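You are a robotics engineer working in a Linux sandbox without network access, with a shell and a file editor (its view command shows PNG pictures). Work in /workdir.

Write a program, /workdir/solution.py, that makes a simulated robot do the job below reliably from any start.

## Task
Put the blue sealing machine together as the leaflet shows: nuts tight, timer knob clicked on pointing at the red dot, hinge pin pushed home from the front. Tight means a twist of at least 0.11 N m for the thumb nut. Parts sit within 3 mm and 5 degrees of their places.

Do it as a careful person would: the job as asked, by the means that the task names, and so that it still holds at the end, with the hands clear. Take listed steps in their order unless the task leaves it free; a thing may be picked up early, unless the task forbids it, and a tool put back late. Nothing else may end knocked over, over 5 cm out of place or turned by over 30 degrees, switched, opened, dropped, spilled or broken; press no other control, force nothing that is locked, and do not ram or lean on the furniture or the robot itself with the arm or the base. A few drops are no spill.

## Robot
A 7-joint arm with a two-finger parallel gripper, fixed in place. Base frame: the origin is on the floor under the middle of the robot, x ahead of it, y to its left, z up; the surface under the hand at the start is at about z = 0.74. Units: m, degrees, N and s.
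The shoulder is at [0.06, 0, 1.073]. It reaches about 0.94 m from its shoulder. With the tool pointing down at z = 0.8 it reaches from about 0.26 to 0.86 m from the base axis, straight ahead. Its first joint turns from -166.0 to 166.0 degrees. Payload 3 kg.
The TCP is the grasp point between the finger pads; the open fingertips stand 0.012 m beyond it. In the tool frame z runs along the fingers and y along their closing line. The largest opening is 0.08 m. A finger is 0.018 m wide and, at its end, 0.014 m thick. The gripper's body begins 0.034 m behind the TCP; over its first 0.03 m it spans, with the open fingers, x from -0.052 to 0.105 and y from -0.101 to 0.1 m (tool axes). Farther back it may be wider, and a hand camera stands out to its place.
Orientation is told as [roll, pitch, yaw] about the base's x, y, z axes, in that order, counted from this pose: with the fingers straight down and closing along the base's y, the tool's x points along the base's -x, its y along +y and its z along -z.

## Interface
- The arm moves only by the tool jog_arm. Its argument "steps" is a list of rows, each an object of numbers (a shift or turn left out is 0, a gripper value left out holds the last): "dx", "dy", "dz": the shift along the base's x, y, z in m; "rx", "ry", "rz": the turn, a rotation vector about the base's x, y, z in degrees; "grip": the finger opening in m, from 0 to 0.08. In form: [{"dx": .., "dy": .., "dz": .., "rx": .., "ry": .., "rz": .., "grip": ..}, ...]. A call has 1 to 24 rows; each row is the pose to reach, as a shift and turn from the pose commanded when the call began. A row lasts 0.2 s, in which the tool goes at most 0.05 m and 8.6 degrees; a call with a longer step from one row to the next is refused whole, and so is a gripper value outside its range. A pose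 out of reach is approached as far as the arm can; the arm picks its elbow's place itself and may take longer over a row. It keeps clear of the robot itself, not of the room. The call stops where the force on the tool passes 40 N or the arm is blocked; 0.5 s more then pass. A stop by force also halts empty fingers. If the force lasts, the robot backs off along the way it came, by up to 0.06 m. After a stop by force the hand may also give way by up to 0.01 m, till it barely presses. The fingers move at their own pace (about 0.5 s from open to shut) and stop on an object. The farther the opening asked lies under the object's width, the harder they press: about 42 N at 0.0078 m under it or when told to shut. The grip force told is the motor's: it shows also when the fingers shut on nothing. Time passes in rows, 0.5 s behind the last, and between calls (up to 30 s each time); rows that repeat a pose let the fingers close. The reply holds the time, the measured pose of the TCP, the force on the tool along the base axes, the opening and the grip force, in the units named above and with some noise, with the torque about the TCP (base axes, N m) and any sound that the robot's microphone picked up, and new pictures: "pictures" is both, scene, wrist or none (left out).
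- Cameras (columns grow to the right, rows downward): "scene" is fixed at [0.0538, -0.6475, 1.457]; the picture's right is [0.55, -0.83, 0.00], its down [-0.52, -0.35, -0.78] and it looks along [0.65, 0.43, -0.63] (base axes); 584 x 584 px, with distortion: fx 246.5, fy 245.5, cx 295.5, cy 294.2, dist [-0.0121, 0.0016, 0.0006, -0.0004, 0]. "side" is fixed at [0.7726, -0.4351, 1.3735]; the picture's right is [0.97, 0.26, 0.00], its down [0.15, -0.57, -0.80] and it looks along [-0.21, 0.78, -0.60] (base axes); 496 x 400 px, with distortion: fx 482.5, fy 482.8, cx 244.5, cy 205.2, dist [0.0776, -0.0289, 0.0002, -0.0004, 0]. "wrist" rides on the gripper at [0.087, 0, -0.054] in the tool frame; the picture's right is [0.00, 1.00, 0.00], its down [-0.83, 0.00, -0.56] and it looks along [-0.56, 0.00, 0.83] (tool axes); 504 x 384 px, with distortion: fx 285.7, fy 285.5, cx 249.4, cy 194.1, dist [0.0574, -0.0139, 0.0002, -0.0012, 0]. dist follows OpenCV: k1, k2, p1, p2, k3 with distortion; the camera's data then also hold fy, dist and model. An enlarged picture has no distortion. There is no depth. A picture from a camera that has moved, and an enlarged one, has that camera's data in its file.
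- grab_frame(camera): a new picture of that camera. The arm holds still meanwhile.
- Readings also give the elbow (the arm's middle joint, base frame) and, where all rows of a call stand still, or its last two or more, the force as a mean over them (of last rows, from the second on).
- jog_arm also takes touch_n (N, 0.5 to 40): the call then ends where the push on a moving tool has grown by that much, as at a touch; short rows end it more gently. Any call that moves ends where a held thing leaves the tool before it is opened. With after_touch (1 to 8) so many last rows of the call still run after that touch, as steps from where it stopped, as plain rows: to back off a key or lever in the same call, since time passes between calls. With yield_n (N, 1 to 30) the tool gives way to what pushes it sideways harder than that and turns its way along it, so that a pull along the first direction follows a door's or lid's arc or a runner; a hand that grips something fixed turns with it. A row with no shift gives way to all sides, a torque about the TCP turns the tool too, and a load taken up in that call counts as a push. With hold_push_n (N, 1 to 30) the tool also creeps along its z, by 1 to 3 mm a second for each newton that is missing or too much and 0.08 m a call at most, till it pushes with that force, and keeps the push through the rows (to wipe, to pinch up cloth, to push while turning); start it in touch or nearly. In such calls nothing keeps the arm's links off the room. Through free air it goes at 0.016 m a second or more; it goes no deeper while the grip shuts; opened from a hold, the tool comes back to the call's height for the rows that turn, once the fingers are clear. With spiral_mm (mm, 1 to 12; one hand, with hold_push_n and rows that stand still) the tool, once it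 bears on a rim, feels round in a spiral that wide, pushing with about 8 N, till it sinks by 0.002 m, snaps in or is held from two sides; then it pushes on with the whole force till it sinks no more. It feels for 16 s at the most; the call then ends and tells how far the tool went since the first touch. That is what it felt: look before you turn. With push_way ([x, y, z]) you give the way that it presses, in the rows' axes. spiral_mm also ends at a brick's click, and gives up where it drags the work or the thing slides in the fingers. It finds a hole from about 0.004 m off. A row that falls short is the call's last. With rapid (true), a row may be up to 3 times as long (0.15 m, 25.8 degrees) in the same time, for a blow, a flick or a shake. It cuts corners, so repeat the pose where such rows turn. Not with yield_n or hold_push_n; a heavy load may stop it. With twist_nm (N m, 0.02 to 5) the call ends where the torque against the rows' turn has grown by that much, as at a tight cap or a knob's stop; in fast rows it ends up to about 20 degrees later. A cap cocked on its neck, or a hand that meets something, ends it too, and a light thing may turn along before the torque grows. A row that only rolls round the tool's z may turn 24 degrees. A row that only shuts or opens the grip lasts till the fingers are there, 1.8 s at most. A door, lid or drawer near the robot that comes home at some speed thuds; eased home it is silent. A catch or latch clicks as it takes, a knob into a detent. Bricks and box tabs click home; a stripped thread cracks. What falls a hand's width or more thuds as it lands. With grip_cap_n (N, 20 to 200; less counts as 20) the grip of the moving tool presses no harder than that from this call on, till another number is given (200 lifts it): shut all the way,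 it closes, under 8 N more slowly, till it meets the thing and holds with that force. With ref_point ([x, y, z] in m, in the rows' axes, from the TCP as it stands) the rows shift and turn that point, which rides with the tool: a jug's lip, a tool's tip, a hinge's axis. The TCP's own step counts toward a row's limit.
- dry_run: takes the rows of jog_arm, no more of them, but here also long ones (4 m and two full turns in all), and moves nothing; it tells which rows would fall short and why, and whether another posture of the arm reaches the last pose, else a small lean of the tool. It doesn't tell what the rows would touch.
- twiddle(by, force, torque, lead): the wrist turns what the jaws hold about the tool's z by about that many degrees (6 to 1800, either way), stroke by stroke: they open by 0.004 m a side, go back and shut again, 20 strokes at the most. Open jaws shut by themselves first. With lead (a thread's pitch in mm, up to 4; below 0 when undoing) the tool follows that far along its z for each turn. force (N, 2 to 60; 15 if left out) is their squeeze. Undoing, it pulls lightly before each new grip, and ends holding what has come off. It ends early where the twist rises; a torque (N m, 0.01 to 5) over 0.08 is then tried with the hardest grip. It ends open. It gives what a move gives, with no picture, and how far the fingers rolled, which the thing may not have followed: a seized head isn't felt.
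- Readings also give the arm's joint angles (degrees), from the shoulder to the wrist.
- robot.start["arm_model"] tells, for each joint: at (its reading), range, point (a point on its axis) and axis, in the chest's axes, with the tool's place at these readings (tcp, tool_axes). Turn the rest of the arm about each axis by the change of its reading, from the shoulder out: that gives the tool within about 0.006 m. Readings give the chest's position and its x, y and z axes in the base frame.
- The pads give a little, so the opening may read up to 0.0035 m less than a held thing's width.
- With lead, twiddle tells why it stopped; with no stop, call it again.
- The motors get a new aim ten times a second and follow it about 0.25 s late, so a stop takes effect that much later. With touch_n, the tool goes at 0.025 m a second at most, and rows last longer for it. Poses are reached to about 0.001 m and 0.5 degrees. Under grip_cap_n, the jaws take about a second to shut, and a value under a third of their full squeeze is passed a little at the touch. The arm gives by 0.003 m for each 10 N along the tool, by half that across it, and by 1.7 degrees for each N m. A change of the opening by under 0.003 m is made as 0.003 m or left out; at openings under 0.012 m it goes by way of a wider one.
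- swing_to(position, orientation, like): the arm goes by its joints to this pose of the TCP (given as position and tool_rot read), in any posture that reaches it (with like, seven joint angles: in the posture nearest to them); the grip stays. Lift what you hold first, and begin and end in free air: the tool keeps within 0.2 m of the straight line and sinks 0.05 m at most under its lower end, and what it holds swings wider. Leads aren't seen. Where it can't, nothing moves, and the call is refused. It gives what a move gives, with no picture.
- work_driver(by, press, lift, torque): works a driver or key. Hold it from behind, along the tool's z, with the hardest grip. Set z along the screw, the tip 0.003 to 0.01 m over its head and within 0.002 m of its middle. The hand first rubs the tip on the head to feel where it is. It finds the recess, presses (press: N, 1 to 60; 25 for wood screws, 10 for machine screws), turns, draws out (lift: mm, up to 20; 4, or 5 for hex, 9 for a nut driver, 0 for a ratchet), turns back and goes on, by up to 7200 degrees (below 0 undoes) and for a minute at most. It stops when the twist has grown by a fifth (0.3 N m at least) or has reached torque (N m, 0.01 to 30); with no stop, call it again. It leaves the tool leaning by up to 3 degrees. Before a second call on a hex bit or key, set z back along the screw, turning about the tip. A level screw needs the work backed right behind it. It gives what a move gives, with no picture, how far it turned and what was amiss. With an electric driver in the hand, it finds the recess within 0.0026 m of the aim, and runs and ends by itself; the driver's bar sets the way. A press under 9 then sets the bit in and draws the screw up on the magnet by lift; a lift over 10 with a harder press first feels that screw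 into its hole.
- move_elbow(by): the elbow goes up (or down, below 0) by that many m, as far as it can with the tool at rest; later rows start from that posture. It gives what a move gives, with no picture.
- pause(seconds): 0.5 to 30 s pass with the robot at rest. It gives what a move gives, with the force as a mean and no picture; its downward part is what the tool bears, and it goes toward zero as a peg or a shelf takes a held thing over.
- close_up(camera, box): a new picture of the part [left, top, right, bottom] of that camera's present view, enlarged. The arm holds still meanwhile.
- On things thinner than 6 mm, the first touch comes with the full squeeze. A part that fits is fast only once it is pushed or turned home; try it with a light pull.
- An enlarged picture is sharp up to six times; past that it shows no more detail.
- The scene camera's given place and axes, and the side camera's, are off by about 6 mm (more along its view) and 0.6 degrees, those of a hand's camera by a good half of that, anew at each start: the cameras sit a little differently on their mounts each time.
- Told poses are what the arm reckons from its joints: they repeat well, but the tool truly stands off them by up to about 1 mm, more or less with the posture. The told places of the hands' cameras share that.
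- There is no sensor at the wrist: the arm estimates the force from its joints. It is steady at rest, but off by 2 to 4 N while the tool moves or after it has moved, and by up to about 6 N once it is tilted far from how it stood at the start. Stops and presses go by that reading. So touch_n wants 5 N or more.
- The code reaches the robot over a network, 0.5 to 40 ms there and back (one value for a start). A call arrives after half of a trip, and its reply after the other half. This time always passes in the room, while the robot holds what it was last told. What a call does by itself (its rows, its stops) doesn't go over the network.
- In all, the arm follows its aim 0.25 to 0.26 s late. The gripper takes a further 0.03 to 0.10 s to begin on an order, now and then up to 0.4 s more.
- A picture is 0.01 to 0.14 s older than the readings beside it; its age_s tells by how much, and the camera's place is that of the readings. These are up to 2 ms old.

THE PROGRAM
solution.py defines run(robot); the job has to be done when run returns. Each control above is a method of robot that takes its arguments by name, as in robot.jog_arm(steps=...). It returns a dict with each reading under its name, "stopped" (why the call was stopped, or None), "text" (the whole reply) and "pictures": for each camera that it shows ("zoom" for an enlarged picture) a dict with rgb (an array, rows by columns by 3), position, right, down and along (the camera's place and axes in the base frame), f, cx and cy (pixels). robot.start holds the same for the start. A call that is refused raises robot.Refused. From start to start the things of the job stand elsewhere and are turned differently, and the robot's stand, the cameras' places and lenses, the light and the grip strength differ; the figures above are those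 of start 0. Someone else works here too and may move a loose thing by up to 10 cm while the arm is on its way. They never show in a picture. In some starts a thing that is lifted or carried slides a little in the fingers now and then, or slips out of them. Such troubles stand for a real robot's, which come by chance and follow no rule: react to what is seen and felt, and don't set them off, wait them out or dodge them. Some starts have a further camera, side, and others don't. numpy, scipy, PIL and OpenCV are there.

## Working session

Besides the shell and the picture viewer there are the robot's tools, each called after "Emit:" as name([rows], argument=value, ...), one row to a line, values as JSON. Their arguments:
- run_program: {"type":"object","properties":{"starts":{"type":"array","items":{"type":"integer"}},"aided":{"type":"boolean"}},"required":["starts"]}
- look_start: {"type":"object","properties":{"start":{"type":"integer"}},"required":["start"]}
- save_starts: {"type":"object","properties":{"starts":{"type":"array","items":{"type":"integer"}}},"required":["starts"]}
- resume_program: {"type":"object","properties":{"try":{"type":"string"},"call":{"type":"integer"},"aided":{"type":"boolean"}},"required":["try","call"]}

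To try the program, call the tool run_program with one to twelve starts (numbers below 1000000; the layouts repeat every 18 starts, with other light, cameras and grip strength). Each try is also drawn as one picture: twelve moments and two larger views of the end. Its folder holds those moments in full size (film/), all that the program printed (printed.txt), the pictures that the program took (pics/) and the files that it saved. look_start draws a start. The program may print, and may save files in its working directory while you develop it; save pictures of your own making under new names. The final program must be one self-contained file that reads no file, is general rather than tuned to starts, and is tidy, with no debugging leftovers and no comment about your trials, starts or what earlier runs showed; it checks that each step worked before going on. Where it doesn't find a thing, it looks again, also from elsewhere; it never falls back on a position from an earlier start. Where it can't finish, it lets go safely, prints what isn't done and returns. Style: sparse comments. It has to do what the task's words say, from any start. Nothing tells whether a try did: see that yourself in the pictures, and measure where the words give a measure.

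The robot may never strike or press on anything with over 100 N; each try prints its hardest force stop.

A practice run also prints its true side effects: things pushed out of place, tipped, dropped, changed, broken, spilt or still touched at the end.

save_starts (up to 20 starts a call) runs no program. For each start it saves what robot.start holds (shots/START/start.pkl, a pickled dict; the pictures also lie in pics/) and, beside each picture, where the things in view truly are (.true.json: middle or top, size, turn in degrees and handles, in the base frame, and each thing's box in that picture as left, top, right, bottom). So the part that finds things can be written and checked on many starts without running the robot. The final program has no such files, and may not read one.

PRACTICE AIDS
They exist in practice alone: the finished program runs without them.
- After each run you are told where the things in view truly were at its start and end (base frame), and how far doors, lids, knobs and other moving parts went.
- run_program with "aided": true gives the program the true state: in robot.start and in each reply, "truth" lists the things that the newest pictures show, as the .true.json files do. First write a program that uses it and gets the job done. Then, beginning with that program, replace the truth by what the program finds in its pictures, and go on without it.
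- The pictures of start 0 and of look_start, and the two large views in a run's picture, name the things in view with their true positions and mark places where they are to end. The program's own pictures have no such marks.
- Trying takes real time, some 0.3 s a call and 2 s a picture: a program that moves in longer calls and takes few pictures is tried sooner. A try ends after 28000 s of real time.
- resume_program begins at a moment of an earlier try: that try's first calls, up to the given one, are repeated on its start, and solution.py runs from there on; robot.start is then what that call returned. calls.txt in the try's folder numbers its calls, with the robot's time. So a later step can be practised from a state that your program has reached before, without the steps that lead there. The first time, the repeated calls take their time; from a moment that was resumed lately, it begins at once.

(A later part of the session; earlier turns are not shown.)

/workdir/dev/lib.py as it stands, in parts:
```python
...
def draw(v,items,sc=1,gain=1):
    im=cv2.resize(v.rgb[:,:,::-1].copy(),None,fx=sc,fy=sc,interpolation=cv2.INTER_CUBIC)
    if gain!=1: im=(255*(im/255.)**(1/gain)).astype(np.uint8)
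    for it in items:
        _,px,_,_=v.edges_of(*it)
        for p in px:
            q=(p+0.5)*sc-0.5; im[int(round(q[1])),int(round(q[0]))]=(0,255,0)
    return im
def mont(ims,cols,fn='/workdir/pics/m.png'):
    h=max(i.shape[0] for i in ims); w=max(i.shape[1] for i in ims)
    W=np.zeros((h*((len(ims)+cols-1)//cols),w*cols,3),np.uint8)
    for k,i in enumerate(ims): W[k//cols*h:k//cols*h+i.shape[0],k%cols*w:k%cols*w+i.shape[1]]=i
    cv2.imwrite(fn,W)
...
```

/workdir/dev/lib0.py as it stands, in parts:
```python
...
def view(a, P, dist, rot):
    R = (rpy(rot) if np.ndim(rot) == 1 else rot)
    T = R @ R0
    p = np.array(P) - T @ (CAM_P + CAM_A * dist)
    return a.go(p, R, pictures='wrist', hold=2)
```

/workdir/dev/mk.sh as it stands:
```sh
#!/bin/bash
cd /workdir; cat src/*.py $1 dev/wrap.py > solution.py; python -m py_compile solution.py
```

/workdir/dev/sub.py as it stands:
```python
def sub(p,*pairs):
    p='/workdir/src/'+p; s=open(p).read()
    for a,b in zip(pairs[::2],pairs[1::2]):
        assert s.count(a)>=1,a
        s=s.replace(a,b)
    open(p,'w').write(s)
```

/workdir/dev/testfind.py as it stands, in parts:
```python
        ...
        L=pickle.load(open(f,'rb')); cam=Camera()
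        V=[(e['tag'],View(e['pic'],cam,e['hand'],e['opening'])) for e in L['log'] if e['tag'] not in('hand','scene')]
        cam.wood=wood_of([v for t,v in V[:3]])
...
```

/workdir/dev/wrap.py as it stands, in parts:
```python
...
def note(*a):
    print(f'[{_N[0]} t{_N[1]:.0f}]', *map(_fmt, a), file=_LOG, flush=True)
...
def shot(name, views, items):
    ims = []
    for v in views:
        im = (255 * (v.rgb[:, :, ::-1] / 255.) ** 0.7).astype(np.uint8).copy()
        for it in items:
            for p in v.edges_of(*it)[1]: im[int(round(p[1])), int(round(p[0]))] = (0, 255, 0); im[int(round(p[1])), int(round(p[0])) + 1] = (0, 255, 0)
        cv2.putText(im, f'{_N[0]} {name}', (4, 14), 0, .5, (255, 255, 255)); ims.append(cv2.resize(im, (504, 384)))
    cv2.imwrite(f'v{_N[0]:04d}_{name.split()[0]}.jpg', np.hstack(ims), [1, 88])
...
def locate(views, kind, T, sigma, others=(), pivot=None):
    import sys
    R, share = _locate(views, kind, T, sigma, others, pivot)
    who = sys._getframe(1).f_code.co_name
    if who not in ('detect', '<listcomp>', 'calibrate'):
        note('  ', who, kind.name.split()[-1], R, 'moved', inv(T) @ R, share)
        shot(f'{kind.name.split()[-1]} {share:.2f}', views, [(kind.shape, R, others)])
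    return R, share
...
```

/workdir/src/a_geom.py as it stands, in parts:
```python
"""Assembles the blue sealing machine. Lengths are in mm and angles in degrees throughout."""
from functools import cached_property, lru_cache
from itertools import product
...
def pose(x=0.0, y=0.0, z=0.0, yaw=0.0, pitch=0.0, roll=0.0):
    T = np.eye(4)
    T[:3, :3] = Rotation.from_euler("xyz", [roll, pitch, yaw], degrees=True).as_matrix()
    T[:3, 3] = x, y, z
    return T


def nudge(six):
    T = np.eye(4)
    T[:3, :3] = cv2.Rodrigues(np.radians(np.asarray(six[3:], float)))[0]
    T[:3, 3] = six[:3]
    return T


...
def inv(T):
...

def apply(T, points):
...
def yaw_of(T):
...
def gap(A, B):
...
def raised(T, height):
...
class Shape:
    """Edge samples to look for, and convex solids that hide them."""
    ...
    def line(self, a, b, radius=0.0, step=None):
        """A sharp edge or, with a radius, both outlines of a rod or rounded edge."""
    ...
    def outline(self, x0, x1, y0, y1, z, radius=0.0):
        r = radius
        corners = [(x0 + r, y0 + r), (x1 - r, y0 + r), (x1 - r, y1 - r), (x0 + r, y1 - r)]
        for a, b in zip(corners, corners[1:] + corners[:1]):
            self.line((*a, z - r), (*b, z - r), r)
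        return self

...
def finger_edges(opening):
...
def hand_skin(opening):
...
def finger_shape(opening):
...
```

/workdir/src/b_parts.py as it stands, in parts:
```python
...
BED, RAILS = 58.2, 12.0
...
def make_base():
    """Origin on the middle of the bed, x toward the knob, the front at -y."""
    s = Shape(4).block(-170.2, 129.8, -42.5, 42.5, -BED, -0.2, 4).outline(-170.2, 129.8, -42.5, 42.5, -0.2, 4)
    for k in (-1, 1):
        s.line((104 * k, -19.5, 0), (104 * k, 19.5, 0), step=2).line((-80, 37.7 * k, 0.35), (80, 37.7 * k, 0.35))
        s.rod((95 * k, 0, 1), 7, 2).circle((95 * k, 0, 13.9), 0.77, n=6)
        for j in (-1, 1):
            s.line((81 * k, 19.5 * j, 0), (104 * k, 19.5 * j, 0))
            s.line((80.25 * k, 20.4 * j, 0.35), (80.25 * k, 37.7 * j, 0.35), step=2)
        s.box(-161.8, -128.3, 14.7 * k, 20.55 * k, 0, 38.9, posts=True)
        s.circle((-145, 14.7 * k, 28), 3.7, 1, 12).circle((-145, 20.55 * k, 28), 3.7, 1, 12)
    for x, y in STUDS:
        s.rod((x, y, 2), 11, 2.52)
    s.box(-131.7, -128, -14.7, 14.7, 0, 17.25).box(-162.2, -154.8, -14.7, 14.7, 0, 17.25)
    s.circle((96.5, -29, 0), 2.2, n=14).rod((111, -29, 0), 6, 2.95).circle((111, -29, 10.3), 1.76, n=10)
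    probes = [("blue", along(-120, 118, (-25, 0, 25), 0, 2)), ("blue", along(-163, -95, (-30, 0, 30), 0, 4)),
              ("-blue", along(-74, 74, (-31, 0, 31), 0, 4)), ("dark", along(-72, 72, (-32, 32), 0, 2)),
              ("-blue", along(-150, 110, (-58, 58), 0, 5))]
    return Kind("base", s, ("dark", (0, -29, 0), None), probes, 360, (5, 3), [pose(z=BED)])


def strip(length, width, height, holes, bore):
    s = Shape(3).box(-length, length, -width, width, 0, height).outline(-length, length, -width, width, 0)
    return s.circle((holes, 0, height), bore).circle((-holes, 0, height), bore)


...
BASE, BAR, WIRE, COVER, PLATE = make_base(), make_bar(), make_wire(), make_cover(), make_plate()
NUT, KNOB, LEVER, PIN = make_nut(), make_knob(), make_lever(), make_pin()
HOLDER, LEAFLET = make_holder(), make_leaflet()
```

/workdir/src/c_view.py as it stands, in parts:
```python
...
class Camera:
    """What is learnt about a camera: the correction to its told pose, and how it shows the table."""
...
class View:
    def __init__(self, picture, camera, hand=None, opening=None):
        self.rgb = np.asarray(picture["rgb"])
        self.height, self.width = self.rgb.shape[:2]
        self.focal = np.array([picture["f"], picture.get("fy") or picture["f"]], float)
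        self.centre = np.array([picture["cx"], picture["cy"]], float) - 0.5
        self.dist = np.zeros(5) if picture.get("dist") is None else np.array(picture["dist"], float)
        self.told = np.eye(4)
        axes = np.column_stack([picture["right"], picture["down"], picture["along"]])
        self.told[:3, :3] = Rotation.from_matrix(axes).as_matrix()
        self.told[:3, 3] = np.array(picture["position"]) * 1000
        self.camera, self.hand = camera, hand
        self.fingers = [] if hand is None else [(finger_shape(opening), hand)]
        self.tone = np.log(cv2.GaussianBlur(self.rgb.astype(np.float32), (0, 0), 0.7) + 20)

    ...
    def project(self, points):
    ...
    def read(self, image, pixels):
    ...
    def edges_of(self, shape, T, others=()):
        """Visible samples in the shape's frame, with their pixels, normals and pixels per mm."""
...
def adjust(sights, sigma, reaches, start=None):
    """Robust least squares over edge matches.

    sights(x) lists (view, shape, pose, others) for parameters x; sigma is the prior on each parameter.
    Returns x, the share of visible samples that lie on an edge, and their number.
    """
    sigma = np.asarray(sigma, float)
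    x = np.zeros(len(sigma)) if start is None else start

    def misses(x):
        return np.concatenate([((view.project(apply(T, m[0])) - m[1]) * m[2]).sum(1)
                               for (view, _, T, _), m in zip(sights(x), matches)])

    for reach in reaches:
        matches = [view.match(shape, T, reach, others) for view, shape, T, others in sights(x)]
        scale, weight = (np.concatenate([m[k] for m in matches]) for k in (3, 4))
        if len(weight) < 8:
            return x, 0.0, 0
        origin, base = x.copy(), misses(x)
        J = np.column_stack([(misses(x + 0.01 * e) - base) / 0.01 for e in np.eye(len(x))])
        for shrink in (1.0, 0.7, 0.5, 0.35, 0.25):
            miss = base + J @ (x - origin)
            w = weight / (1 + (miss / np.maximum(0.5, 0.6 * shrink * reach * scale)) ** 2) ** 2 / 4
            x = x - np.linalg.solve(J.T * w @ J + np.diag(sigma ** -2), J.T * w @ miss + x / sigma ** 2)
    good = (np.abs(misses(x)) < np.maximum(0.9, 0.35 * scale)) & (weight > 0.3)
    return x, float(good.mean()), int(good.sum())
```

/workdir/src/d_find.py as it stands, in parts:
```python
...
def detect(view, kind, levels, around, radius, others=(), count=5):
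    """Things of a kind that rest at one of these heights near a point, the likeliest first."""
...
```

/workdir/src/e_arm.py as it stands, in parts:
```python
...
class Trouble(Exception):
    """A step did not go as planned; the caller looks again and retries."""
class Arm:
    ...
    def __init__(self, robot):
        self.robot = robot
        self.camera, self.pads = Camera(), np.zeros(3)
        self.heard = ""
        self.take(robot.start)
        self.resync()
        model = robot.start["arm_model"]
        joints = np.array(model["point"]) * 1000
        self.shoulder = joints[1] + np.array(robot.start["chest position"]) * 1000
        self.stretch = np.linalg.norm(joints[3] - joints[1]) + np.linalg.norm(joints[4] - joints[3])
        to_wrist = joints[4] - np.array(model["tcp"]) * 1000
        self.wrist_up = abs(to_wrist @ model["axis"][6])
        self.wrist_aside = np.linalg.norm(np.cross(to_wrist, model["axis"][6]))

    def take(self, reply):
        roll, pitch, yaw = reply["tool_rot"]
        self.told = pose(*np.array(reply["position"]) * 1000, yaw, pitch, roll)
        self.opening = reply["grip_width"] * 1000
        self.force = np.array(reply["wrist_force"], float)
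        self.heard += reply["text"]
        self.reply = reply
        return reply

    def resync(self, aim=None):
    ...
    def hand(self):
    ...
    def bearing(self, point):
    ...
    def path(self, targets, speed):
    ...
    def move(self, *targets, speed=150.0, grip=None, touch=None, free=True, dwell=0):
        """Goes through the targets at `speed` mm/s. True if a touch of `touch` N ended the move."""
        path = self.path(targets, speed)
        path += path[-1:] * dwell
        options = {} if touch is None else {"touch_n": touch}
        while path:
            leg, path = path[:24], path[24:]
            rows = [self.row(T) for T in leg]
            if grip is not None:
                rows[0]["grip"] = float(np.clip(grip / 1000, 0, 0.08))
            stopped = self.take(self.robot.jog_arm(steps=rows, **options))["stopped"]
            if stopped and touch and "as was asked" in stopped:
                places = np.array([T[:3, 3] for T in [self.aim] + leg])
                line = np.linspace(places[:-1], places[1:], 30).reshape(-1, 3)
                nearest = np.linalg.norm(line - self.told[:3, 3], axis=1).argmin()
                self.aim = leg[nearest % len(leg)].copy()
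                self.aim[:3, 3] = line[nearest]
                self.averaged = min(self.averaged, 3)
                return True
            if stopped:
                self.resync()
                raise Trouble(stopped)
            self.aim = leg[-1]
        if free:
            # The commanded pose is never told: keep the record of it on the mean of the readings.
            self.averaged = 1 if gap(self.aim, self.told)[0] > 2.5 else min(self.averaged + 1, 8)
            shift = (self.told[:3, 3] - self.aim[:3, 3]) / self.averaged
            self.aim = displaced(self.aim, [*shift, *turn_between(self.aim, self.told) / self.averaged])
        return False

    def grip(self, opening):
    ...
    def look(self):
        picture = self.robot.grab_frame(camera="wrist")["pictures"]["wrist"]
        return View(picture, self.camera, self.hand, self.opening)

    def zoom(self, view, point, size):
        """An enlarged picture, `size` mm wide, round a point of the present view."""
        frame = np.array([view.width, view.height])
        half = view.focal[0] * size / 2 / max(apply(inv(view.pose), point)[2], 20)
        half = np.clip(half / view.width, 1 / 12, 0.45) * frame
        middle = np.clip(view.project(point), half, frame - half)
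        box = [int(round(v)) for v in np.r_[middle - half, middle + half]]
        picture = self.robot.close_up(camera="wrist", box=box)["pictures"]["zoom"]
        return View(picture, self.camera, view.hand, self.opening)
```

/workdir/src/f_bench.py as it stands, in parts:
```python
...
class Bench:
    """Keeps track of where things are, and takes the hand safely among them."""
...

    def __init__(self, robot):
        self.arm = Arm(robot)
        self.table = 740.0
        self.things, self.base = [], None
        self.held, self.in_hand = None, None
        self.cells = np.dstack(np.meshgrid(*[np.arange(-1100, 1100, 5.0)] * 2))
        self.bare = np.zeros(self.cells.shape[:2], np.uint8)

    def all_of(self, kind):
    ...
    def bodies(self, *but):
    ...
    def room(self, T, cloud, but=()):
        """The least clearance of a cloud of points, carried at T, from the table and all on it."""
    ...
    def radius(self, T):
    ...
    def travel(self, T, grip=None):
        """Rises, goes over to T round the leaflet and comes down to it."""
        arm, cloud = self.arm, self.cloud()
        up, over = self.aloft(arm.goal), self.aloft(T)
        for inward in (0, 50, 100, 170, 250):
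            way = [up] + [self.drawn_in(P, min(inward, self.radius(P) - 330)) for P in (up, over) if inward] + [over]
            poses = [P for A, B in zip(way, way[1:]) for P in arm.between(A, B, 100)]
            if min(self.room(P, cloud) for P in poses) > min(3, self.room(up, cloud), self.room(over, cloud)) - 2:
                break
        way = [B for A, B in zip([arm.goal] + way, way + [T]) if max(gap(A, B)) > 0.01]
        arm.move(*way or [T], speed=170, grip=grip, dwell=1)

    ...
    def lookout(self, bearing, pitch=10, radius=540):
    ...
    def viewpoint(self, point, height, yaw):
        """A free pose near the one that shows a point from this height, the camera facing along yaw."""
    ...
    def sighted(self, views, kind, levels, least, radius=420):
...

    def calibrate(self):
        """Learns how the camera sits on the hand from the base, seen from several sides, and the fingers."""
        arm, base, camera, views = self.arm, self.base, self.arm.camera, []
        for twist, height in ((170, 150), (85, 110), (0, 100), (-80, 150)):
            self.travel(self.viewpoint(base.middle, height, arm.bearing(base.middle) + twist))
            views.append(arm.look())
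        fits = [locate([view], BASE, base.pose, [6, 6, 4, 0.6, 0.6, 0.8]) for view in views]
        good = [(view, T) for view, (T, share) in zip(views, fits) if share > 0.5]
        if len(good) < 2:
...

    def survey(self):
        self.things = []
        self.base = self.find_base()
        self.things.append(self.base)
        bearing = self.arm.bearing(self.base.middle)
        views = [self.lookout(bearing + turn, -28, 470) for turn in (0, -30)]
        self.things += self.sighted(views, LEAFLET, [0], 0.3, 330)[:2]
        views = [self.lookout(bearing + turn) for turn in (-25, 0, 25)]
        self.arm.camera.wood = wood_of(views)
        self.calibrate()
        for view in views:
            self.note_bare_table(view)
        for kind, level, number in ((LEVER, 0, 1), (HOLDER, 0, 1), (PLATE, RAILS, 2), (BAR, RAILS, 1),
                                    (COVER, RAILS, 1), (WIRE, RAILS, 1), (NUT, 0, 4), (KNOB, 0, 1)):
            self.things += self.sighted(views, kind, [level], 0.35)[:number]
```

```bash
cd /workdir && ls runs/008_start28/pics | tr '\n' ' ' | cut -c1-900; cat runs/008_start28/pics/0*zoom.json | head -c 500; cat >> dev/lib.py <<'E'
import json
def load(run,cam,opening=80):
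    out=[]
    for f in sorted(glob.glob(f'/workdir/runs/{run}/pics/*.png')):
        if 'scene' in f or 'side' in f: continue
        out.append(f)
    return out
def view_of(f,cam,H=None,opening=80):
    p=json.load(open(f[:-4]+'.json')); p['rgb']=cv2.imread(f)[:,:,::-1]
    v=View(p,cam)
    if H is not None: v=View(p,cam,v.told@H,opening)
    return v
E
```

```text
000_scene.json 000_scene.png 000_side.json 000_side.png 000_wrist.json 000_wrist.png 002_wrist.json 002_wrist.png 005_wrist.json 005_wrist.png 007_wrist.json 007_wrist.png 010_wrist.json 010_wrist.png 012_wrist.json 012_wrist.png 014_wrist.json 014_wrist.png 018_wrist.json 018_wrist.png 020_wrist.json 020_wrist.png 023_wrist.json 023_wrist.png 025_wrist.json 025_wrist.png 026_zoom.json 026_zoom.png 027_zoom.json 027_zoom.png 030_wrist.json 030_wrist.png 032_wrist.json 032_wrist.png 038_wrist.json 038_wrist.png 039_zoom.json 039_zoom.png 
{"position": [0.755, 0.2698, 1.0277], "right": [0.9149, 0.4037, 0.0049], "down": [0.331, -0.7571, 0.5633], "along": [0.2312, -0.5137, -0.8262], "f": 899.1, "cx": 763.6, "cy": -197.0, "age_s": 0.127}{"position": [0.755, 0.2698, 1.0277], "right": [0.9149, 0.4037, 0.0049], "down": [0.331, -0.7571, 0.5633], "along": [0.2312, -0.5137, -0.8262], "f": 912.8, "cx": -251.5, "cy": -191.7, "age_s": 0.111}{"position": [0.547, 0.4061, 0.8177], "right": [-0.0865, 0.9962, -0.0], "down": [0.8243, 0.0716, 0.5615
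```

```bash
cd /workdir && cat > /tmp/t.py <<'E'
exec(open('/workdir/dev/lib.py').read())
ims=[]
for s,m,o in ((28,[1.86,-1.87,7.87,-0.05,0.38,0.3],[2.15,0.22,-1.27]),(29,[3.68,-2.82,5.15,0.33,-0.51,0.32],[1.21,0.9,-0.59]),(3,[-0.22,-1.66,0.64,0.3,0.12,0.06],[-0.59,0.21,0.45])):
    cam=Camera(); F=load(f'008_start{s}',cam); v0=view_of(F[0],cam); cam.mount=np.array(m)
    st=pickle.load(open(f'shots/{s%18}/start.pkl','rb')); r=st['tool_rot']
    H=inv(View(st['pictures']['wrist'],cam).told)@pose(*np.array(st['position'])*1000,r[2],r[1],r[0]); print(inv(H)[:3,3])
    for f in [f for f in F if 'zoom' in f][:2]:
        v=view_of(f,cam,H); v.fingers=[]
        ims.append(draw(v,[(finger_edges(80),v.hand@pose(*o))],1,1.6))
mont(ims,2)
E
python /tmp/t.py
```

```text
[-85.69   1.35  54.55]
[-85.4  -1.1  54.5]
[-86.91  -1.33  54.2 ]
```

View /workdir/pics/m.png

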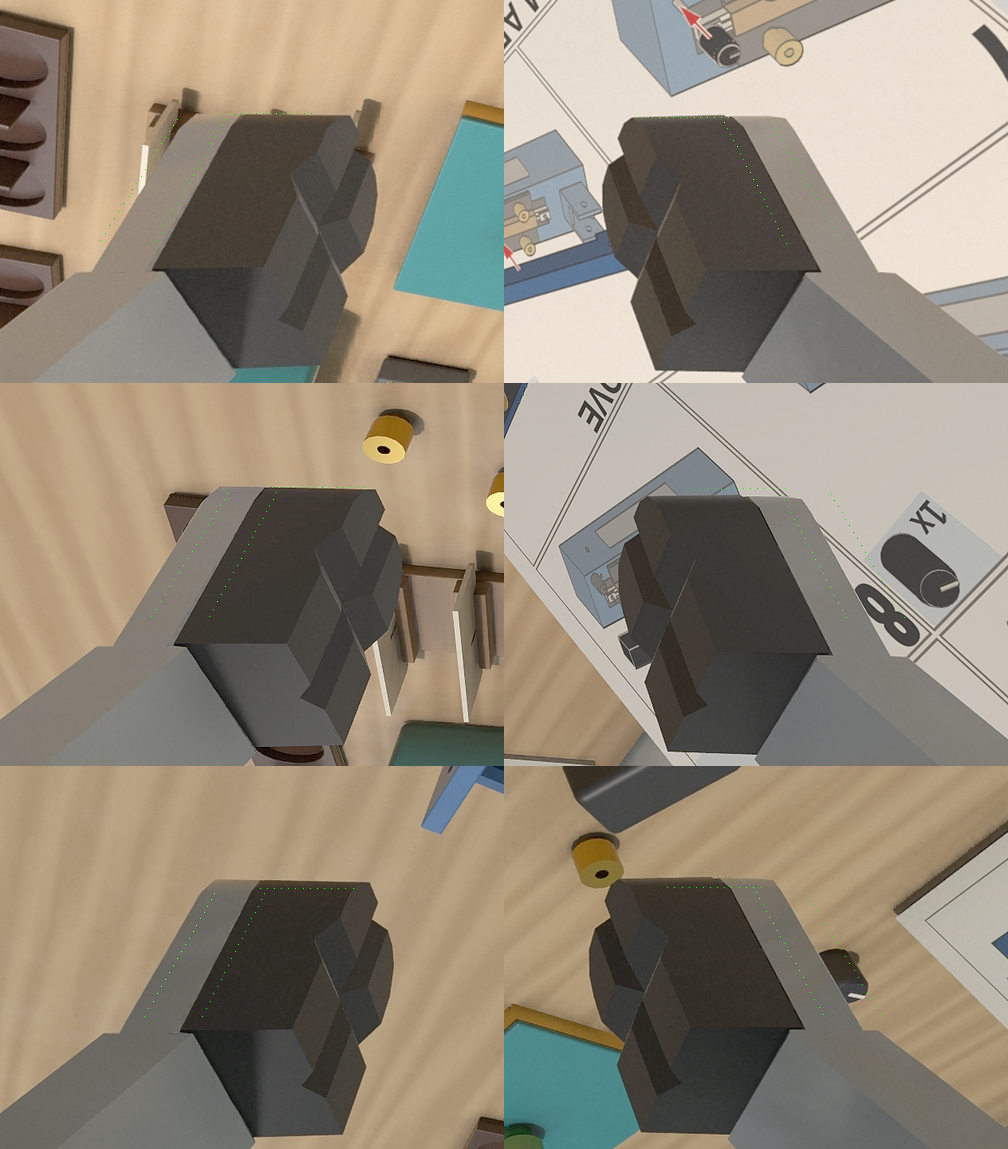

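```bash
cd /workdir && cat > /tmp/t.py <<'E'
exec(open('/workdir/dev/lib.py').read())
cam=Camera(); F=load(f'008_start3',cam)
st=pickle.load(open(f'shots/3/start.pkl','rb')); r=st['tool_rot']
H=inv(View(st['pictures']['wrist'],cam).told)@pose(*np.array(st['position'])*1000,r[2],r[1],r[0])
for f in F: v=view_of(f,cam,H); print(f[-13:],v.hand[:3,3],Rotation.from_matrix(v.hand[:3,:3]).as_euler('xyz',degrees=True))
cam.mount=np.array([-0.22,-1.66,0.64,0.3,0.12,0.06]); V=[view_of(f,cam,H) for f in F[7:13]]
for v in V: v.fingers=[]
E=finger_edges(80)
for W in (V,V[:4],V[4:]): print(adjust(lambda x:[(v,E,v.hand@pose(*x),()) for v in W],[1.5]*3,(2.2,1.5,1,.5,.3)))
E
python /tmp/t.py; cut -c1-110 runs/008_start3/replies.txt
```

```text
000_wrist.png [ 428.7  332.7 1080.2] [-0.2  0.   0.3]
002_wrist.png [ 588.69  108.75 1079.6 ] [ 0.03 10.1  11.38]
005_wrist.png [ 541.82  241.69 1080.55] [ 0.31  9.84 26.8 ]
007_wrist.png [ 511.52  131.15 1080.51] [ -0.06 -27.7   16.22]
010_wrist.png [ 517.11 -112.36 1080.43] [ -0.21 -28.05 -13.79]
012_wrist.png [ 593.29  -82.38 1080.23] [ 0.14 10.08 -8.87]
015_wrist.png [ 578.42  150.87 1079.93] [-0.12 10.   16.16]
017_wrist.png [ 465.11  355.03 1080.09] [-0.02  9.81 41.21]
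021_wrist.png [506.14 124.17 966.56] [   0.09   -0.23 -173.79]
023_wrist.png [488.28 128.93 926.32] [  0.22   0.06 101.09]
026_wrist.png [500.5  127.9  916.83] [-0.16  0.18 16.11]
028_wrist.png [485.99 138.1  967.21] [  0.08  -0.07 -63.78]
/029_zoom.png [486.05 138.13 967.11] [  0.07  -0.07 -63.73]
/030_zoom.png [486.05 138.13 967.11] [  0.07  -0.07 -63.73]
033_wrist.png [597.14 394.51 871.32] [ -0.03  -0.07 -14.49]
035_wrist.png [597.86 394.68 801.26] [  0.02  -0.1  -14.53]
041_wrist.png [597.77 395.75 762.7 ] [  0.07  -0.13 -14.04]
/042_zoom.png [597.77 395.75 762.7 ] [  0.07  -0.13 -14.04]
(array([ 0.09, -1.55, -1.04]), 0.9440559440559441, 540)
(array([ 0.1 , -1.54, -1.05]), 0.9206730769230769, 383)
(array([ 0.09, -1.56, -0.99]), 1.0, 156)
1 jog_arm {} 10 t: 2.6 | position: [0.5894, 0.1086, 1.0797] | tool_rot: [0.0, 10.1, 11.4] | wrist_force: [0.0,
3 jog_arm {} 6 t: 5.5 | position: [0.543, 0.2415, 1.0803] | tool_rot: [0.3, 9.8, 26.8] | wrist_force: [1.5, 0.
5 jog_arm {} 8 t: 8.6 | position: [0.5119, 0.1309, 1.0805] | tool_rot: [-0.1, -27.7, 16.2] | wrist_force: [-0.
7 jog_arm {} 9 t: 10.9 | position: [0.5169, -0.1124, 1.0801] | tool_rot: [-0.2, -28.0, -13.9] | wrist_force: [
9 jog_arm {} 8 t: 14.6 | position: [0.5936, -0.0825, 1.0801] | tool_rot: [0.1, 10.1, -8.9] | wrist_force: [0.8
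11 jog_arm {} 8 t: 16.8 | position: [0.5795, 0.1505, 1.0798] | tool_rot: [-0.2, 10.0, 16.1] | wrist_force: [0.
13 jog_arm {} 8 t: 18.9 | position: [0.4665, 0.3554, 1.08] | tool_rot: [-0.1, 9.8, 41.2] | wrist_force: [-0.5,
15 jog_arm {} 24 t: 24.4 | position: [0.5055, 0.1334, 0.9707] | tool_rot: [-0.1, -0.1, -178.0] | wrist_force: 
16 jog_arm {} 2 t: 25.3 | position: [0.507, 0.1269, 0.9666] | tool_rot: [0.0, -0.1, -173.8] | wrist_force: [0.
18 jog_arm {} 16 t: 29.1 | position: [0.4907, 0.13, 0.9263] | tool_rot: [0.1, 0.1, 101.0] | wrist_force: [-2.5
20 jog_arm {} 16 t: 33.0 | position: [0.5013, 0.1276, 0.9169] | tool_rot: [-0.2, 0.2, 16.1] | wrist_force: [0.
22 jog_arm {} 15 t: 36.6 | position: [0.4851, 0.139, 0.9672] | tool_rot: [0.1, 0.0, -63.8] | wrist_force: [-0.
26 jog_arm {} 10 t: 53.6 | position: [0.5974, 0.3946, 0.8712] | tool_rot: [-0.1, -0.1, -14.5] | wrist_force: [
28 jog_arm {} 4 t: 55.1 | position: [0.5979, 0.3947, 0.8013] | tool_rot: [0.0, -0.1, -14.6] | wrist_force: [0.
30 jog_arm {} 3 t: 56.4 | position: [0.5979, 0.3956, 0.765] | tool_rot: [0.0, -0.1, -14.1] | wrist_force: [-0.
31 jog_arm {'touch_n': 6} 4 t: 57.8 | position: [0.5981, 0.3958, 0.7565] | tool_rot: [0.1, -0.1, -14.1] | wris
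32 jog_arm {} 1 t: 58.7 | position: [0.5981, 0.3958, 0.7564] | tool_rot: [0.1, -0.1, -14.1] | wrist_force: [1.
33 jog_arm {} 3 t: 59.9 | position: [0.5977, 0.3957, 0.7626] | tool_rot: [0.1, -0.1, -14.1] | wrist_force: [1.
```

```bash
cd /workdir && cat > /tmp/t.py <<'E'
exec(open('/workdir/dev/lib.py').read())
for k,f in enumerate(sorted(glob.glob('runs/007*/log.pkl'))):
    L=[e for e in pickle.load(open(f,'rb'))['log'] if e['tag'] not in('hand','scene')]
    C=[View(e['pic'],Camera()).told for e in L]; H=[e['hand'] for e in L]
    A=np.vstack([np.c_[h[:3,:3],np.eye(3)[:,:2]] for h in H]); b=np.concatenate([c[:3,3]-h[:3,3] for c,h in zip(C,H)])
    x=np.linalg.lstsq(A,b,rcond=None)[0]; r=(A@x-b).reshape(-1,3)
    E=np.array([Rotation.from_matrix((inv(h)@c)[:3,:3]).as_euler('xyz',degrees=True) for c,h in zip(C,H)])
    print(f[14:-8],x,r.std(0),E.mean(0),E.std(0))
    if k in(0,4): print((b-A[:,:3]@[-86.6,0,54]).reshape(-1,3).T)
E
python /tmp/t.py
```

```text
19 [-86.48   0.16  54.47   1.32   0.78] [0.15 0.07 0.19] [145.82   0.05  90.  ] [0.04 0.04 0.03]
[[1.36 1.2  1.37 1.41 1.57 1.37 1.42 1.19 1.67 1.43 1.66]
 [0.9  0.89 1.05 1.14 0.99 0.97 0.93 0.93 0.88 0.94 0.86]
 [0.18 0.62 0.78 0.45 0.65 0.5  0.2  0.5  0.6  0.2  0.45]]
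20 [-86.59  -0.13  54.4   -0.48   1.63] [0.12 0.16 0.14] [145.79  -0.03  89.95] [0.03 0.03 0.03]
23 [-86.61   0.08  54.24   0.86   1.17] [0.11 0.14 0.14] [145.76  -0.07  89.93] [0.03 0.02 0.03]
27 [-86.67  -0.27  54.28   1.05  -0.79] [0.1  0.15 0.13] [145.72  -0.03  90.03] [0.03 0.04 0.04]
28 [-86.64   0.29  54.18   0.81  -1.61] [0.15 0.17 0.16] [145.73   0.04  89.91] [0.04 0.02 0.02]
[[ 0.76  0.63  0.43  0.89  0.85  0.68  0.62  0.64  0.48  0.74  0.99]
 [-1.41 -1.23 -1.63 -1.59 -1.44 -1.51 -1.01 -1.42 -1.28 -1.25 -1.17]
 [ 0.25 -0.05  0.22  0.3   0.35  0.1  -0.1   0.4   0.05  0.25  0.35]]
29 [-86.6    0.19  54.15   1.14  -0.37] [0.16 0.14 0.12] [145.76   0.05  89.94] [0.03 0.03 0.02]
31 [-86.57   0.04  54.4    1.75   0.08] [0.16 0.15 0.1 ] [145.77   0.04  90.01] [0.03 0.03 0.02]
32 [-86.78  -0.15  54.45  -0.69   1.63] [0.16 0.13 0.14] [145.87  -0.01  90.12] [0.03 0.04 0.02]
34 [-86.28   0.04  54.08   0.46  -1.01] [0.15 0.15 0.14] [145.79   0.04  90.16] [0.02 0.02 0.02]
7 [-86.69   0.04  54.15   0.79   1.02] [0.15 0.19 0.19] [145.8    0.04  89.94] [0.04 0.03 0.03]
```

```bash
cd /workdir && python - <<'E'
exec(open('dev/sub.py').read())
sub('e_arm.py','''        self.heard = ""
        self.take(robot.start)
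''','''        self.heard, self.bias = "", np.zeros(3)
        self.take(robot.start)
        lens = View(robot.start["pictures"]["wrist"], self.camera).told
        self.bias = lens[:3, 3] - apply(self.told, self.LENS)
        self.take(robot.start)
        self.from_lens = inv(lens) @ self.told
''','''
    def __init__(self, robot):''','''
    LENS = (-86.6, 0.0, 54.2)

    def __init__(self, robot):''','''pose(*np.array(reply["position"]) * 1000, yaw''','''pose(*np.array(reply["position"]) * 1000 + self.bias, yaw''',
'''        return View(picture, self.camera, self.hand, self.opening)''','''        return View(picture, self.camera, self.from_lens @ pose(*self.pads), self.opening)''',
'''View(picture, self.camera, view.hand, self.opening)''','''View(picture, self.camera, self.from_lens @ pose(*self.pads), self.opening)''')
sub('c_view.py',"def __init__(self, picture, camera, hand=None, opening=None):","def __init__(self, picture, camera, to_hand=None, opening=None):",
"self.camera, self.hand = camera, hand","self.camera, self.hand = camera, None if to_hand is None else self.told @ to_hand",
"[] if hand is None else [(finger_shape(opening), hand)]","[] if to_hand is None else [(finger_shape(opening), self.hand)]",
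"""    return x, float(good.mean()), int(good.sum())""","""    bearing = (J[:, :2] / scale[:, None]) ** 2 + 0.02
    return x, float((good @ bearing / bearing.sum(0)).min()), int(good.sum())""",
"Returns x, the share of visible samples that lie on an edge, and their number.","Returns x, the share of visible samples that lie on an edge (for the worse of the first two\n    parameters) and their number.")
sub('a_geom.py',"""            self.line((*a, z - r), (*b, z - r), r)
""","""            length = np.abs(np.subtract(a, b)).max()
            self.line((*a, z - r), (*b, z - r), r, np.clip(length / 12, 1.0, self.step))
""")
sub('b_parts.py',"Shape(3)","Shape(4)")
sub('f_bench.py',"""        views = [self.lookout(bearing + turn, -28, 470) for turn in (0, -30)]
        self.things += self.sighted(views, LEAFLET, [0], 0.3, 330)[:2]
""","""        for turn in (0, 20, -20):
            ahead = self.lookout(bearing + turn, -28, 470)
            self.things += self.sighted([ahead], LEAFLET, [0], 0.3, 330)[:1]
            if self.all_of(LEAFLET):
                break
""","""        self.calibrate()
""","""        self.calibrate()
        for leaflet in self.all_of(LEAFLET):
            leaflet.pose = locate([ahead], LEAFLET, leaflet.pose, [8, 8, 2, 0.1, 0.1, 1.5], self.bodies(leaflet))[0]
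""")
E
sed -i 's/v=View(p,cam,v.told@H,opening)/v=View(p,cam,H,opening)/' dev/lib.py; sed -i "s/View(e\['pic'\],cam,e\['hand'\],e\['opening'\])/View(e['pic'],cam,inv(View(e['pic'],cam).told)@e['hand'],e['opening'])/" dev/testfind.py; dev/mk.sh dev/exp1.py
```

```text
(no output)
```

Emit:
run_program(starts=[28,29], aided=true)

```text
start 28: the program ran to its end; ended at 127 s after 117 calls; force stops 0; side effects: none; picture: runs/009_start28/film.png
truly, at the start (base frame, m): sealer base middle [0.794, 0.184, 0.788], turned -97.0 degrees; insulating bar middle [0.642, 0.549, 0.754], turned 5.0 degrees; heating wire middle [0.65, 0.458, 0.753], turned 5.0 degrees; wire cover middle [0.646, 0.503, 0.756], turned 5.0 degrees; clamp plate middle [0.638, 0.592, 0.753], turned 5.0 degrees; clamp plate middle [0.654, 0.418, 0.753], turned 5.0 degrees; pressing arm middle [0.531, 0.234, 0.755], turned -138.0 degrees; hinge pin middle [0.495, 0.053, 0.767], turned -57.0 degrees; thumb nut middle [0.698, 0.11, 0.747], turned 67.0 degrees; thumb nut middle [0.62, -0.066, 0.747], turned 64.0 degrees; thumb nut middle [0.704, 0.063, 0.747], turned 94.0 degrees; thumb nut middle [0.608, -0.011, 0.747], turned 76.0 degrees; timer knob middle [0.79, -0.028, 0.748], turned -17.0 degrees; tartlet insert middle [0.575, -0.216, 0.751], turned -91.0 degrees; short divider middle [0.65, -0.216, 0.759], turned -90.0 degrees; short divider middle [0.69, -0.216, 0.759], turned -90.0 degrees
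truly, at the end (base frame, m): sealer base middle [0.794, 0.184, 0.788], turned -97.0 degrees; insulating bar middle [0.642, 0.549, 0.754], turned 5.0 degrees; heating wire middle [0.65, 0.458, 0.753], turned 6.0 degrees; wire cover middle [0.646, 0.503, 0.756], turned 5.0 degrees; clamp plate middle [0.638, 0.592, 0.753], turned 5.0 degrees; clamp plate middle [0.654, 0.417, 0.753], turned 5.0 degrees; pressing arm middle [0.531, 0.234, 0.755], turned -138.0 degrees; hinge pin middle [0.495, 0.053, 0.767], turned -57.0 degrees; thumb nut middle [0.698, 0.11, 0.747], turned 67.0 degrees; thumb nut middle [0.62, -0.066, 0.747], turned 64.0 degrees; thumb nut middle [0.704, 0.063, 0.747], turned 94.0 degrees; thumb nut middle [0.608, -0.011, 0.747], turned 76.0 degrees; timer knob middle [0.79, -0.028, 0.748], turned -17.0 degrees; parts rest middle [0.646, 0.504, 0.746], turned -85.0 degrees; sealer leaflet middle [0.971, 0.201, 0.873], turned -89.0 degrees; pin block middle [0.495, 0.053, 0.761], turned -57.0 degrees

start 29: the program ran to its end; ended at 120 s after 117 calls; force stops 0; side effects: spare clamp1 is still touched; picture: runs/009_start29/film.png
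truly, at the start (base frame, m): sealer base middle [0.798, -0.021, 0.788], turned -91.0 degrees; insulating bar middle [0.782, 0.363, 0.754], turned -7.0 degrees; heating wire middle [0.771, 0.273, 0.753], turned -7.0 degrees; wire cover middle [0.776, 0.318, 0.756], turned -7.0 degrees; clamp plate middle [0.787, 0.406, 0.753], turned -7.0 degrees; clamp plate middle [0.766, 0.232, 0.753], turned -7.0 degrees; pressing arm middle [0.624, -0.034, 0.755], turned -92.0 degrees; hinge pin middle [0.504, -0.139, 0.767], turned -83.0 degrees; thumb nut middle [0.678, -0.176, 0.747], turned 74.0 degrees; thumb nut middle [0.66, -0.274, 0.747], turned 88.0 degrees; thumb nut middle [0.836, -0.201, 0.747], turned 78.0 degrees; thumb nut middle [0.711, -0.304, 0.747], turned 125.0 degrees; timer knob middle [0.73, -0.246, 0.748], turned 150.0 degrees; pin block middle [0.504, -0.14, 0.761], turned -83.0 degrees
truly, at the end (base frame, m): sealer base middle [0.798, -0.021, 0.788], turned -91.0 degrees; insulating bar middle [0.782, 0.363, 0.754], turned -7.0 degrees; heating wire middle [0.772, 0.273, 0.753], turned -7.0 degrees; wire cover middle [0.777, 0.318, 0.756], turned -7.0 degrees; clamp plate middle [0.787, 0.406, 0.753], turned -7.0 degrees; clamp plate middle [0.773, 0.273, 0.754], turned -7.0 degrees; pressing arm middle [0.624, -0.034, 0.755], turned -92.0 degrees; hinge pin middle [0.504, -0.139, 0.767], turned -83.0 degrees; thumb nut middle [0.678, -0.176, 0.747], turned 74.0 degrees; thumb nut middle [0.66, -0.274, 0.747], turned 88.0 degrees; thumb nut middle [0.836, -0.201, 0.747], turned 78.0 degrees; thumb nut middle [0.711, -0.304, 0.747], turned 125.0 degrees; timer knob middle [0.73, -0.246, 0.748], turned 150.0 degrees; parts rest middle [0.777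, 0.319, 0.746], turned -97.0 degrees; sealer leaflet middle [0.972, -0.003, 0.873], turned -90.0 degrees
```

```bash
cd /workdir && grep -h 'calib\|leaf\|open\|touch\|end\|cover' runs/009_start{28,29}/log.txt | cut -c1-150
```

```text
[21 t32] calib [ 1.46 -1.76  8.06 -0.04  0.51  0.22] [ 0.81 -0.06 -1.34] 0.97 [0.87, 0.78, 0.88, 0.95] [792.68 163.54 798.62] -96.84 0.03
[21 t32]    survey leaflet <877.7 199.3 744.7|r-0.0 p-0.1 y-88.5> moved <-9.8 4.2 -1.1|r-0.0 p0.0 y-0.8> 0.88
[21 t32] leaflet <877.7 199.3 744.7|r-0.0 p-0.1 y-88.5> 0.93
[21 t32] wire cover <646.7 503.6 751.9|r0.0 p0.0 y5.2> 0.63
[28 t54] clamp plate 6 touch False err <0.4 -0.1 -0.3|r0.2 p0.1 y0.1> 22.70 43.80
[31 t55]  open 22.70 <19.9 -0.3 -5.1|r0.1 p0.3 y-0.2>
[40 t64] clamp plate 3 touch False err <0.2 -0.5 0.5|r-0.2 p-0.1 y0.0> 22.70 44.10
[43 t65]  open 22.70 <19.8 -0.6 -8.3|r0.2 p-0.2 y0.1>
[52 t74] clamp plate 1 touch False err <-0.1 0.5 0.1|r0.2 p0.2 y-0.1> 22.70 44.00
[55 t75]  open 22.70 <20.6 -0.3 -9.9|r-0.0 p-0.4 y-0.0>
[64 t84] clamp plate -1 touch False err <-0.3 0.5 0.4|r-0.1 p-0.2 y0.0> 22.70 44.10
[67 t85]  open 22.70 <20.5 -0.2 -12.3|r0.3 p0.0 y-0.0>
[76 t94] heating wire 6 touch False err <-0.1 -0.0 -0.2|r0.2 p0.1 y-0.1> 3.60 44.60
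[79 t95]  open 3.60 <20.7 -0.5 -3.2|r-0.3 p-0.8 y-0.1>
[88 t104] heating wire 3 touch False err <0.1 0.2 0.2|r-0.3 p-0.2 y-0.1> 3.60 44.00
[91 t105]  open 3.60 <20.8 -0.3 -7.2|r0.2 p-0.6 y-0.1>
[100 t114] heating wire 1.50 touch False err <0.3 0.2 0.2|r0.1 p0.2 y-0.1> 3.60 43.50
[103 t115]  open 3.60 <20.0 -0.6 -8.2|r-0.4 p-0.3 y-0.0>
[112 t124] heating wire 0 touch False err <0.5 -0.1 -0.2|r-0.1 p-0.1 y0.2> 3.60 43.70
[115 t125]  open 3.60 <20.6 -0.6 -10.0|r-0.3 p-0.6 y-0.1>
[117 t127] end 132.99 19.18
[21 t31] calib [ 2.12 -3.67  5.03  0.12  0.01 -0.3 ] [ 0.3  -0.54 -1.12] 0.99 [0.92, 0.82, 0.88, 0.97] [798.55 -41.95 798.72] -90.66 0.06
[21 t31]    survey leaflet <881.6 -2.3 748.1|r0.1 p0.1 y-89.7> moved <-1.4 6.3 -0.2|r-0.0 p-0.0 y0.4> 0.69
[21 t31] leaflet <881.6 -2.3 748.1|r0.1 p0.1 y-89.7> 0.70
[21 t31] wire cover <778.6 318.6 752.4|r-0.0 p0.0 y173.3> 0.51
[28 t53] clamp plate 6 touch False err <0.2 -0.0 0.4|r-0.2 p0.0 y-0.2> 22.70 40.10
[31 t54]  open 22.70 <19.7 -0.1 -5.1|r-0.2 p0.2 y-179.8>
[40 t62] clamp plate 3 touch False err <-0.3 0.1 0.1|r0.1 p0.1 y0.3> 22.70 40.20
[43 t63]  open 22.70 <20.5 0.0 -8.2|r-0.8 p0.2 y179.7>
[52 t72] clamp plate 1 touch False err <-0.0 -0.3 -0.4|r0.1 p-0.1 y0.2> 22.70 39.90
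[55 t73]  open 22.70 <20.3 -0.1 -9.5|r0.4 p0.0 y-180.0>
[64 t81] clamp plate -1 touch False err <-0.2 0.0 -0.4|r0.1 p0.0 y-0.1> 22.70 40.20
[67 t82]  open 22.70 <20.1 0.0 -11.5|r0.2 p0.2 y179.9>
[76 t90] heating wire 6 touch True err <-0.1 0.4 8.4|r-0.2 p-0.1 y-0.3> 22.80 31.40
[79 t91]  open 22.80 <20.4 -0.3 -15.8|r-0.3 p1.5 y-179.9>
[88 t99] heating wire 3 touch True err <0.9 0.2 5.9|r-0.2 p-0.2 y-0.1> 22.80 32.40
[91 t100]  open 22.80 <19.1 -0.0 -15.9|r-0.4 p1.4 y179.7>
[100 t108] heating wire 1.50 touch True err <1.0 0.1 4.3|r-0.2 p-0.2 y0.0> 22.80 32.50
[103 t109]  open 22.80 <19.4 -0.3 -16.1|r-0.2 p1.5 y179.9>
[112 t117] heating wire 0 touch False err <0.6 0.2 3.5|r-0.2 p-0.1 y0.0> 22.80 32.70
[115 t118]  open 22.80 <19.5 -0.2 -14.5|r-0.2 p0.2 y179.9>
[117 t120] end 143.53 19.36
```

```bash
cd /workdir && python - <<'E'
exec(open('dev/sub.py').read())
sub('e_arm.py','''        path += path[-1:] * dwell
''','''        path += path[-1:] * dwell
        grip_from = len(self.path(targets[:1], speed)) if len(targets) > 1 else 0
''','''            if grip is not None:
                rows[0]["grip"] = float(np.clip(grip / 1000, 0, 0.08))
''','''            if grip is not None and 0 <= grip_from < len(rows):
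                rows[grip_from]["grip"] = min(grip / 1000, 0.08)
            grip_from -= len(rows)
''','''"""Goes through the targets at `speed` mm/s. True if a touch of `touch` N ended the move."""''','''"""Goes through the targets at `speed` mm/s, setting the grip past the first of several.

        True if a touch of `touch` N ended the move.
        """''')
s=open('src/f_bench.py').read()
i=s.index('    def calibrate'); j=s.index('    def survey')
s=s[:i]+'''    def calibrate(self, distant):
        """Learns how the camera sits on the hand from the base, seen from several sides, and the fingers."""
        arm, base, camera, views = self.arm, self.base, self.arm.camera, []
        for twist, height in ((170, 150), (85, 110), (-80, 150), (0, 100)):
            self.travel(self.viewpoint(base.middle, height, arm.bearing(base.middle) + twist))
            views.append(arm.look())
        fits = [(view, *locate([view], BASE, base.pose, [6, 6, 4, 0.6, 0.6, 0.8])) for view in views + distant]
        marks = [(view, *view.edges_of(BASE.shape, T)[:2]) for view, T, share in fits if share > 0.6]
        if len(marks) < 3:
            raise Trouble("the base can't be measured")
        views += [arm.zoom(views[-1], apply(arm.hand, [-9, side * (arm.opening / 2 + 7), 0]), 45) for side in (-1, 1)]
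        of_fingers, edges = [copy(view) for view in views], finger_edges(arm.opening)
        for view in of_fingers:
            view.fingers = []
        first = pose(*base.pose[:2, 3], self.table + BED, yaw_of(base.pose))
        sigma = np.array([4, 4, 7, 0.5, 0.5, 0.5, 10, 10, 1.5, 0.08, 0.08, 2, 0.7, 0.7, 0.7])

        def sights(x, fingers=True):
            camera.mount, base.pose = x[:6], first @ nudge(x[6:12])
            return ([(view, *base.body, ()) for view, _, _ in marks]
                    + [(view, edges, view.hand @ pose(*x[12:]), ()) for view in of_fingers if fingers])

        def misses(x):
            sights(x, False)
            return np.concatenate([x / sigma] + [(view.project(apply(base.pose, local)) - pixels).ravel() / 4
                                                 for view, local, pixels in marks])

        x, share, _ = adjust(sights, sigma, (2.2, 2.0, 1.5, 1.0, 0.6, 0.5), least_squares(misses, 0 * sigma).x)
        sights(x)
        camera.doubt, arm.pads, self.table = 1.5, arm.pads + x[12:], base.pose[2, 3] - BED
        note('calib',camera.mount,arm.pads,share,[round(f[2],2) for f in fits],base.pose)

'''+s[j:]
s=s.replace("self.calibrate()","self.calibrate(views)")
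s=s.replace("""        way = [B for A, B in zip([arm.goal] + way, way + [T]) if max(gap(A, B)) > 0.01]
        arm.move(*way or [T], speed=170, grip=grip, dwell=1)""","""        way = [B for A, B in zip(way, way[1:] + [T]) if max(gap(A, B)) > 0.01]
        arm.move(up, *way or [T], speed=170, grip=grip, dwell=1)""")
open('src/f_bench.py','w').write(s)
sub('a_geom.py',"from functools","from copy import copy\nfrom functools")
E
cat > dev/exp2.py <<'E'
def run(robot):
    b = Bench(robot); a = b.arm; b.survey(); B = b.base
    def refit(views, s=(1.5, 1.5, 1.5, .15, .15, .4)): B.pose, sh = locate(views, BASE, B.pose, s, b.bodies(B), pose(*a.hand[:2, 3], B.pose[2, 3], yaw_of(B.pose)))
    yaw = a.bearing(B.middle)
    P = apply(B.pose, [0, 0, 0])
    b.travel(pose(*P, yaw) @ pose(z=90), grip=10); v1 = a.look(); a.move(pose(*P, yaw) @ pose(z=30), dwell=1); refit([a.look(), v1]); P = apply(B.pose, [0, 0, 0])
    for z in (15, 13.5, 12.5, 11.5, 10.5, 9.5, 8):
        a.move(pose(*P, yaw) @ pose(z=z), speed=20, free=False, dwell=2); note('tip', z, a.hand[2, 3] - P[2], a.force)
    N = min(b.all_of(NUT), key=lambda t: b.radius(t.pose))
    G = max((pose(*N.pose[:3, 3], a.bearing(N.middle) + t) @ pose(z=19) for t in (0, 45, 90, -45)), key=lambda T: min(5, b.room(T, hand_skin(30), [N])))
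    b.travel(raised(G, 115), grip=30); v1 = a.look(); z1 = a.zoom(v1, N.middle, 60)
    N.pose = detect(v1, NUT, [b.table], N.middle, 25)[0].pose
    a.move(raised(G, 35), dwell=1); v2 = a.look(); z2 = a.zoom(v2, N.middle, 50)
    N.pose, s = locate([v2, z2, z1], NUT, N.pose, [1.5, 1.5, 1.5, .1, .1, .01])
    G[:3, 3] = N.pose[:3, 3] + [0, 0, 19]
    a.move(G, speed=50, dwell=1); a.grip(0); b.held, b.in_hand = N, inv(a.hand) @ N.pose; note('held', b.in_hand, a.opening)
    seat = pose(55, -25.5, 0)
    def target(z): return pose(*apply(B.pose @ seat, [0, 0, z]), yaw + yaw_of(b.in_hand)) @ inv(b.in_hand)
    b.travel(target(60)); v1 = a.look(); z1 = a.zoom(v1, apply(B.pose @ seat, [0, 0, 8]), 50); refit([v1, z1])
    a.move(target(21), dwell=1); v2 = a.look(); z2 = a.zoom(v2, apply(B.pose @ seat, [0, 0, 18]), 50); refit([v2, z2, v1, z1])
    R, s = locate([v2, z2], NUT, a.hand @ b.in_hand, [1, .5, 1, .5, 1, .01], (), a.hand); note('inhand', inv(v2.hand) @ R)
    a.move(target(17), speed=20, dwell=1); note('err', inv(target(17)) @ a.hand)
    t = a.move(target(5), speed=6, touch=6, free=False); note('touch', t, inv(B.pose @ seat) @ a.hand @ b.in_hand, a.force)
    v2 = a.look(); z2 = a.zoom(v2, apply(B.pose @ seat, [0, 0, 18]), 50); shot('on', [v2, z2], [(NUT.shape, a.hand @ b.in_hand)])
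    for k in range(5):
        r = a.take(robot.twiddle(by=360 if k == 0 else 1800, force=15, torque=0.18, lead=0.8)); a.resync()
        note('tw', inv(B.pose @ seat) @ a.hand @ b.in_hand, r['stopped'])
        v2 = a.look(); z2 = a.zoom(v2, apply(B.pose @ seat, [0, 0, 14]), 50)
        R, s = locate([v2, z2], NUT, a.hand @ b.in_hand, [1, 1, 3, .5, .5, .01], [B.body], a.hand); note('nut at', inv(B.pose @ seat) @ R)
        if r['stopped']: break
    a.move(raised(a.goal, 60))
E
dev/mk.sh dev/exp2.py
```

```text
(no output)
```

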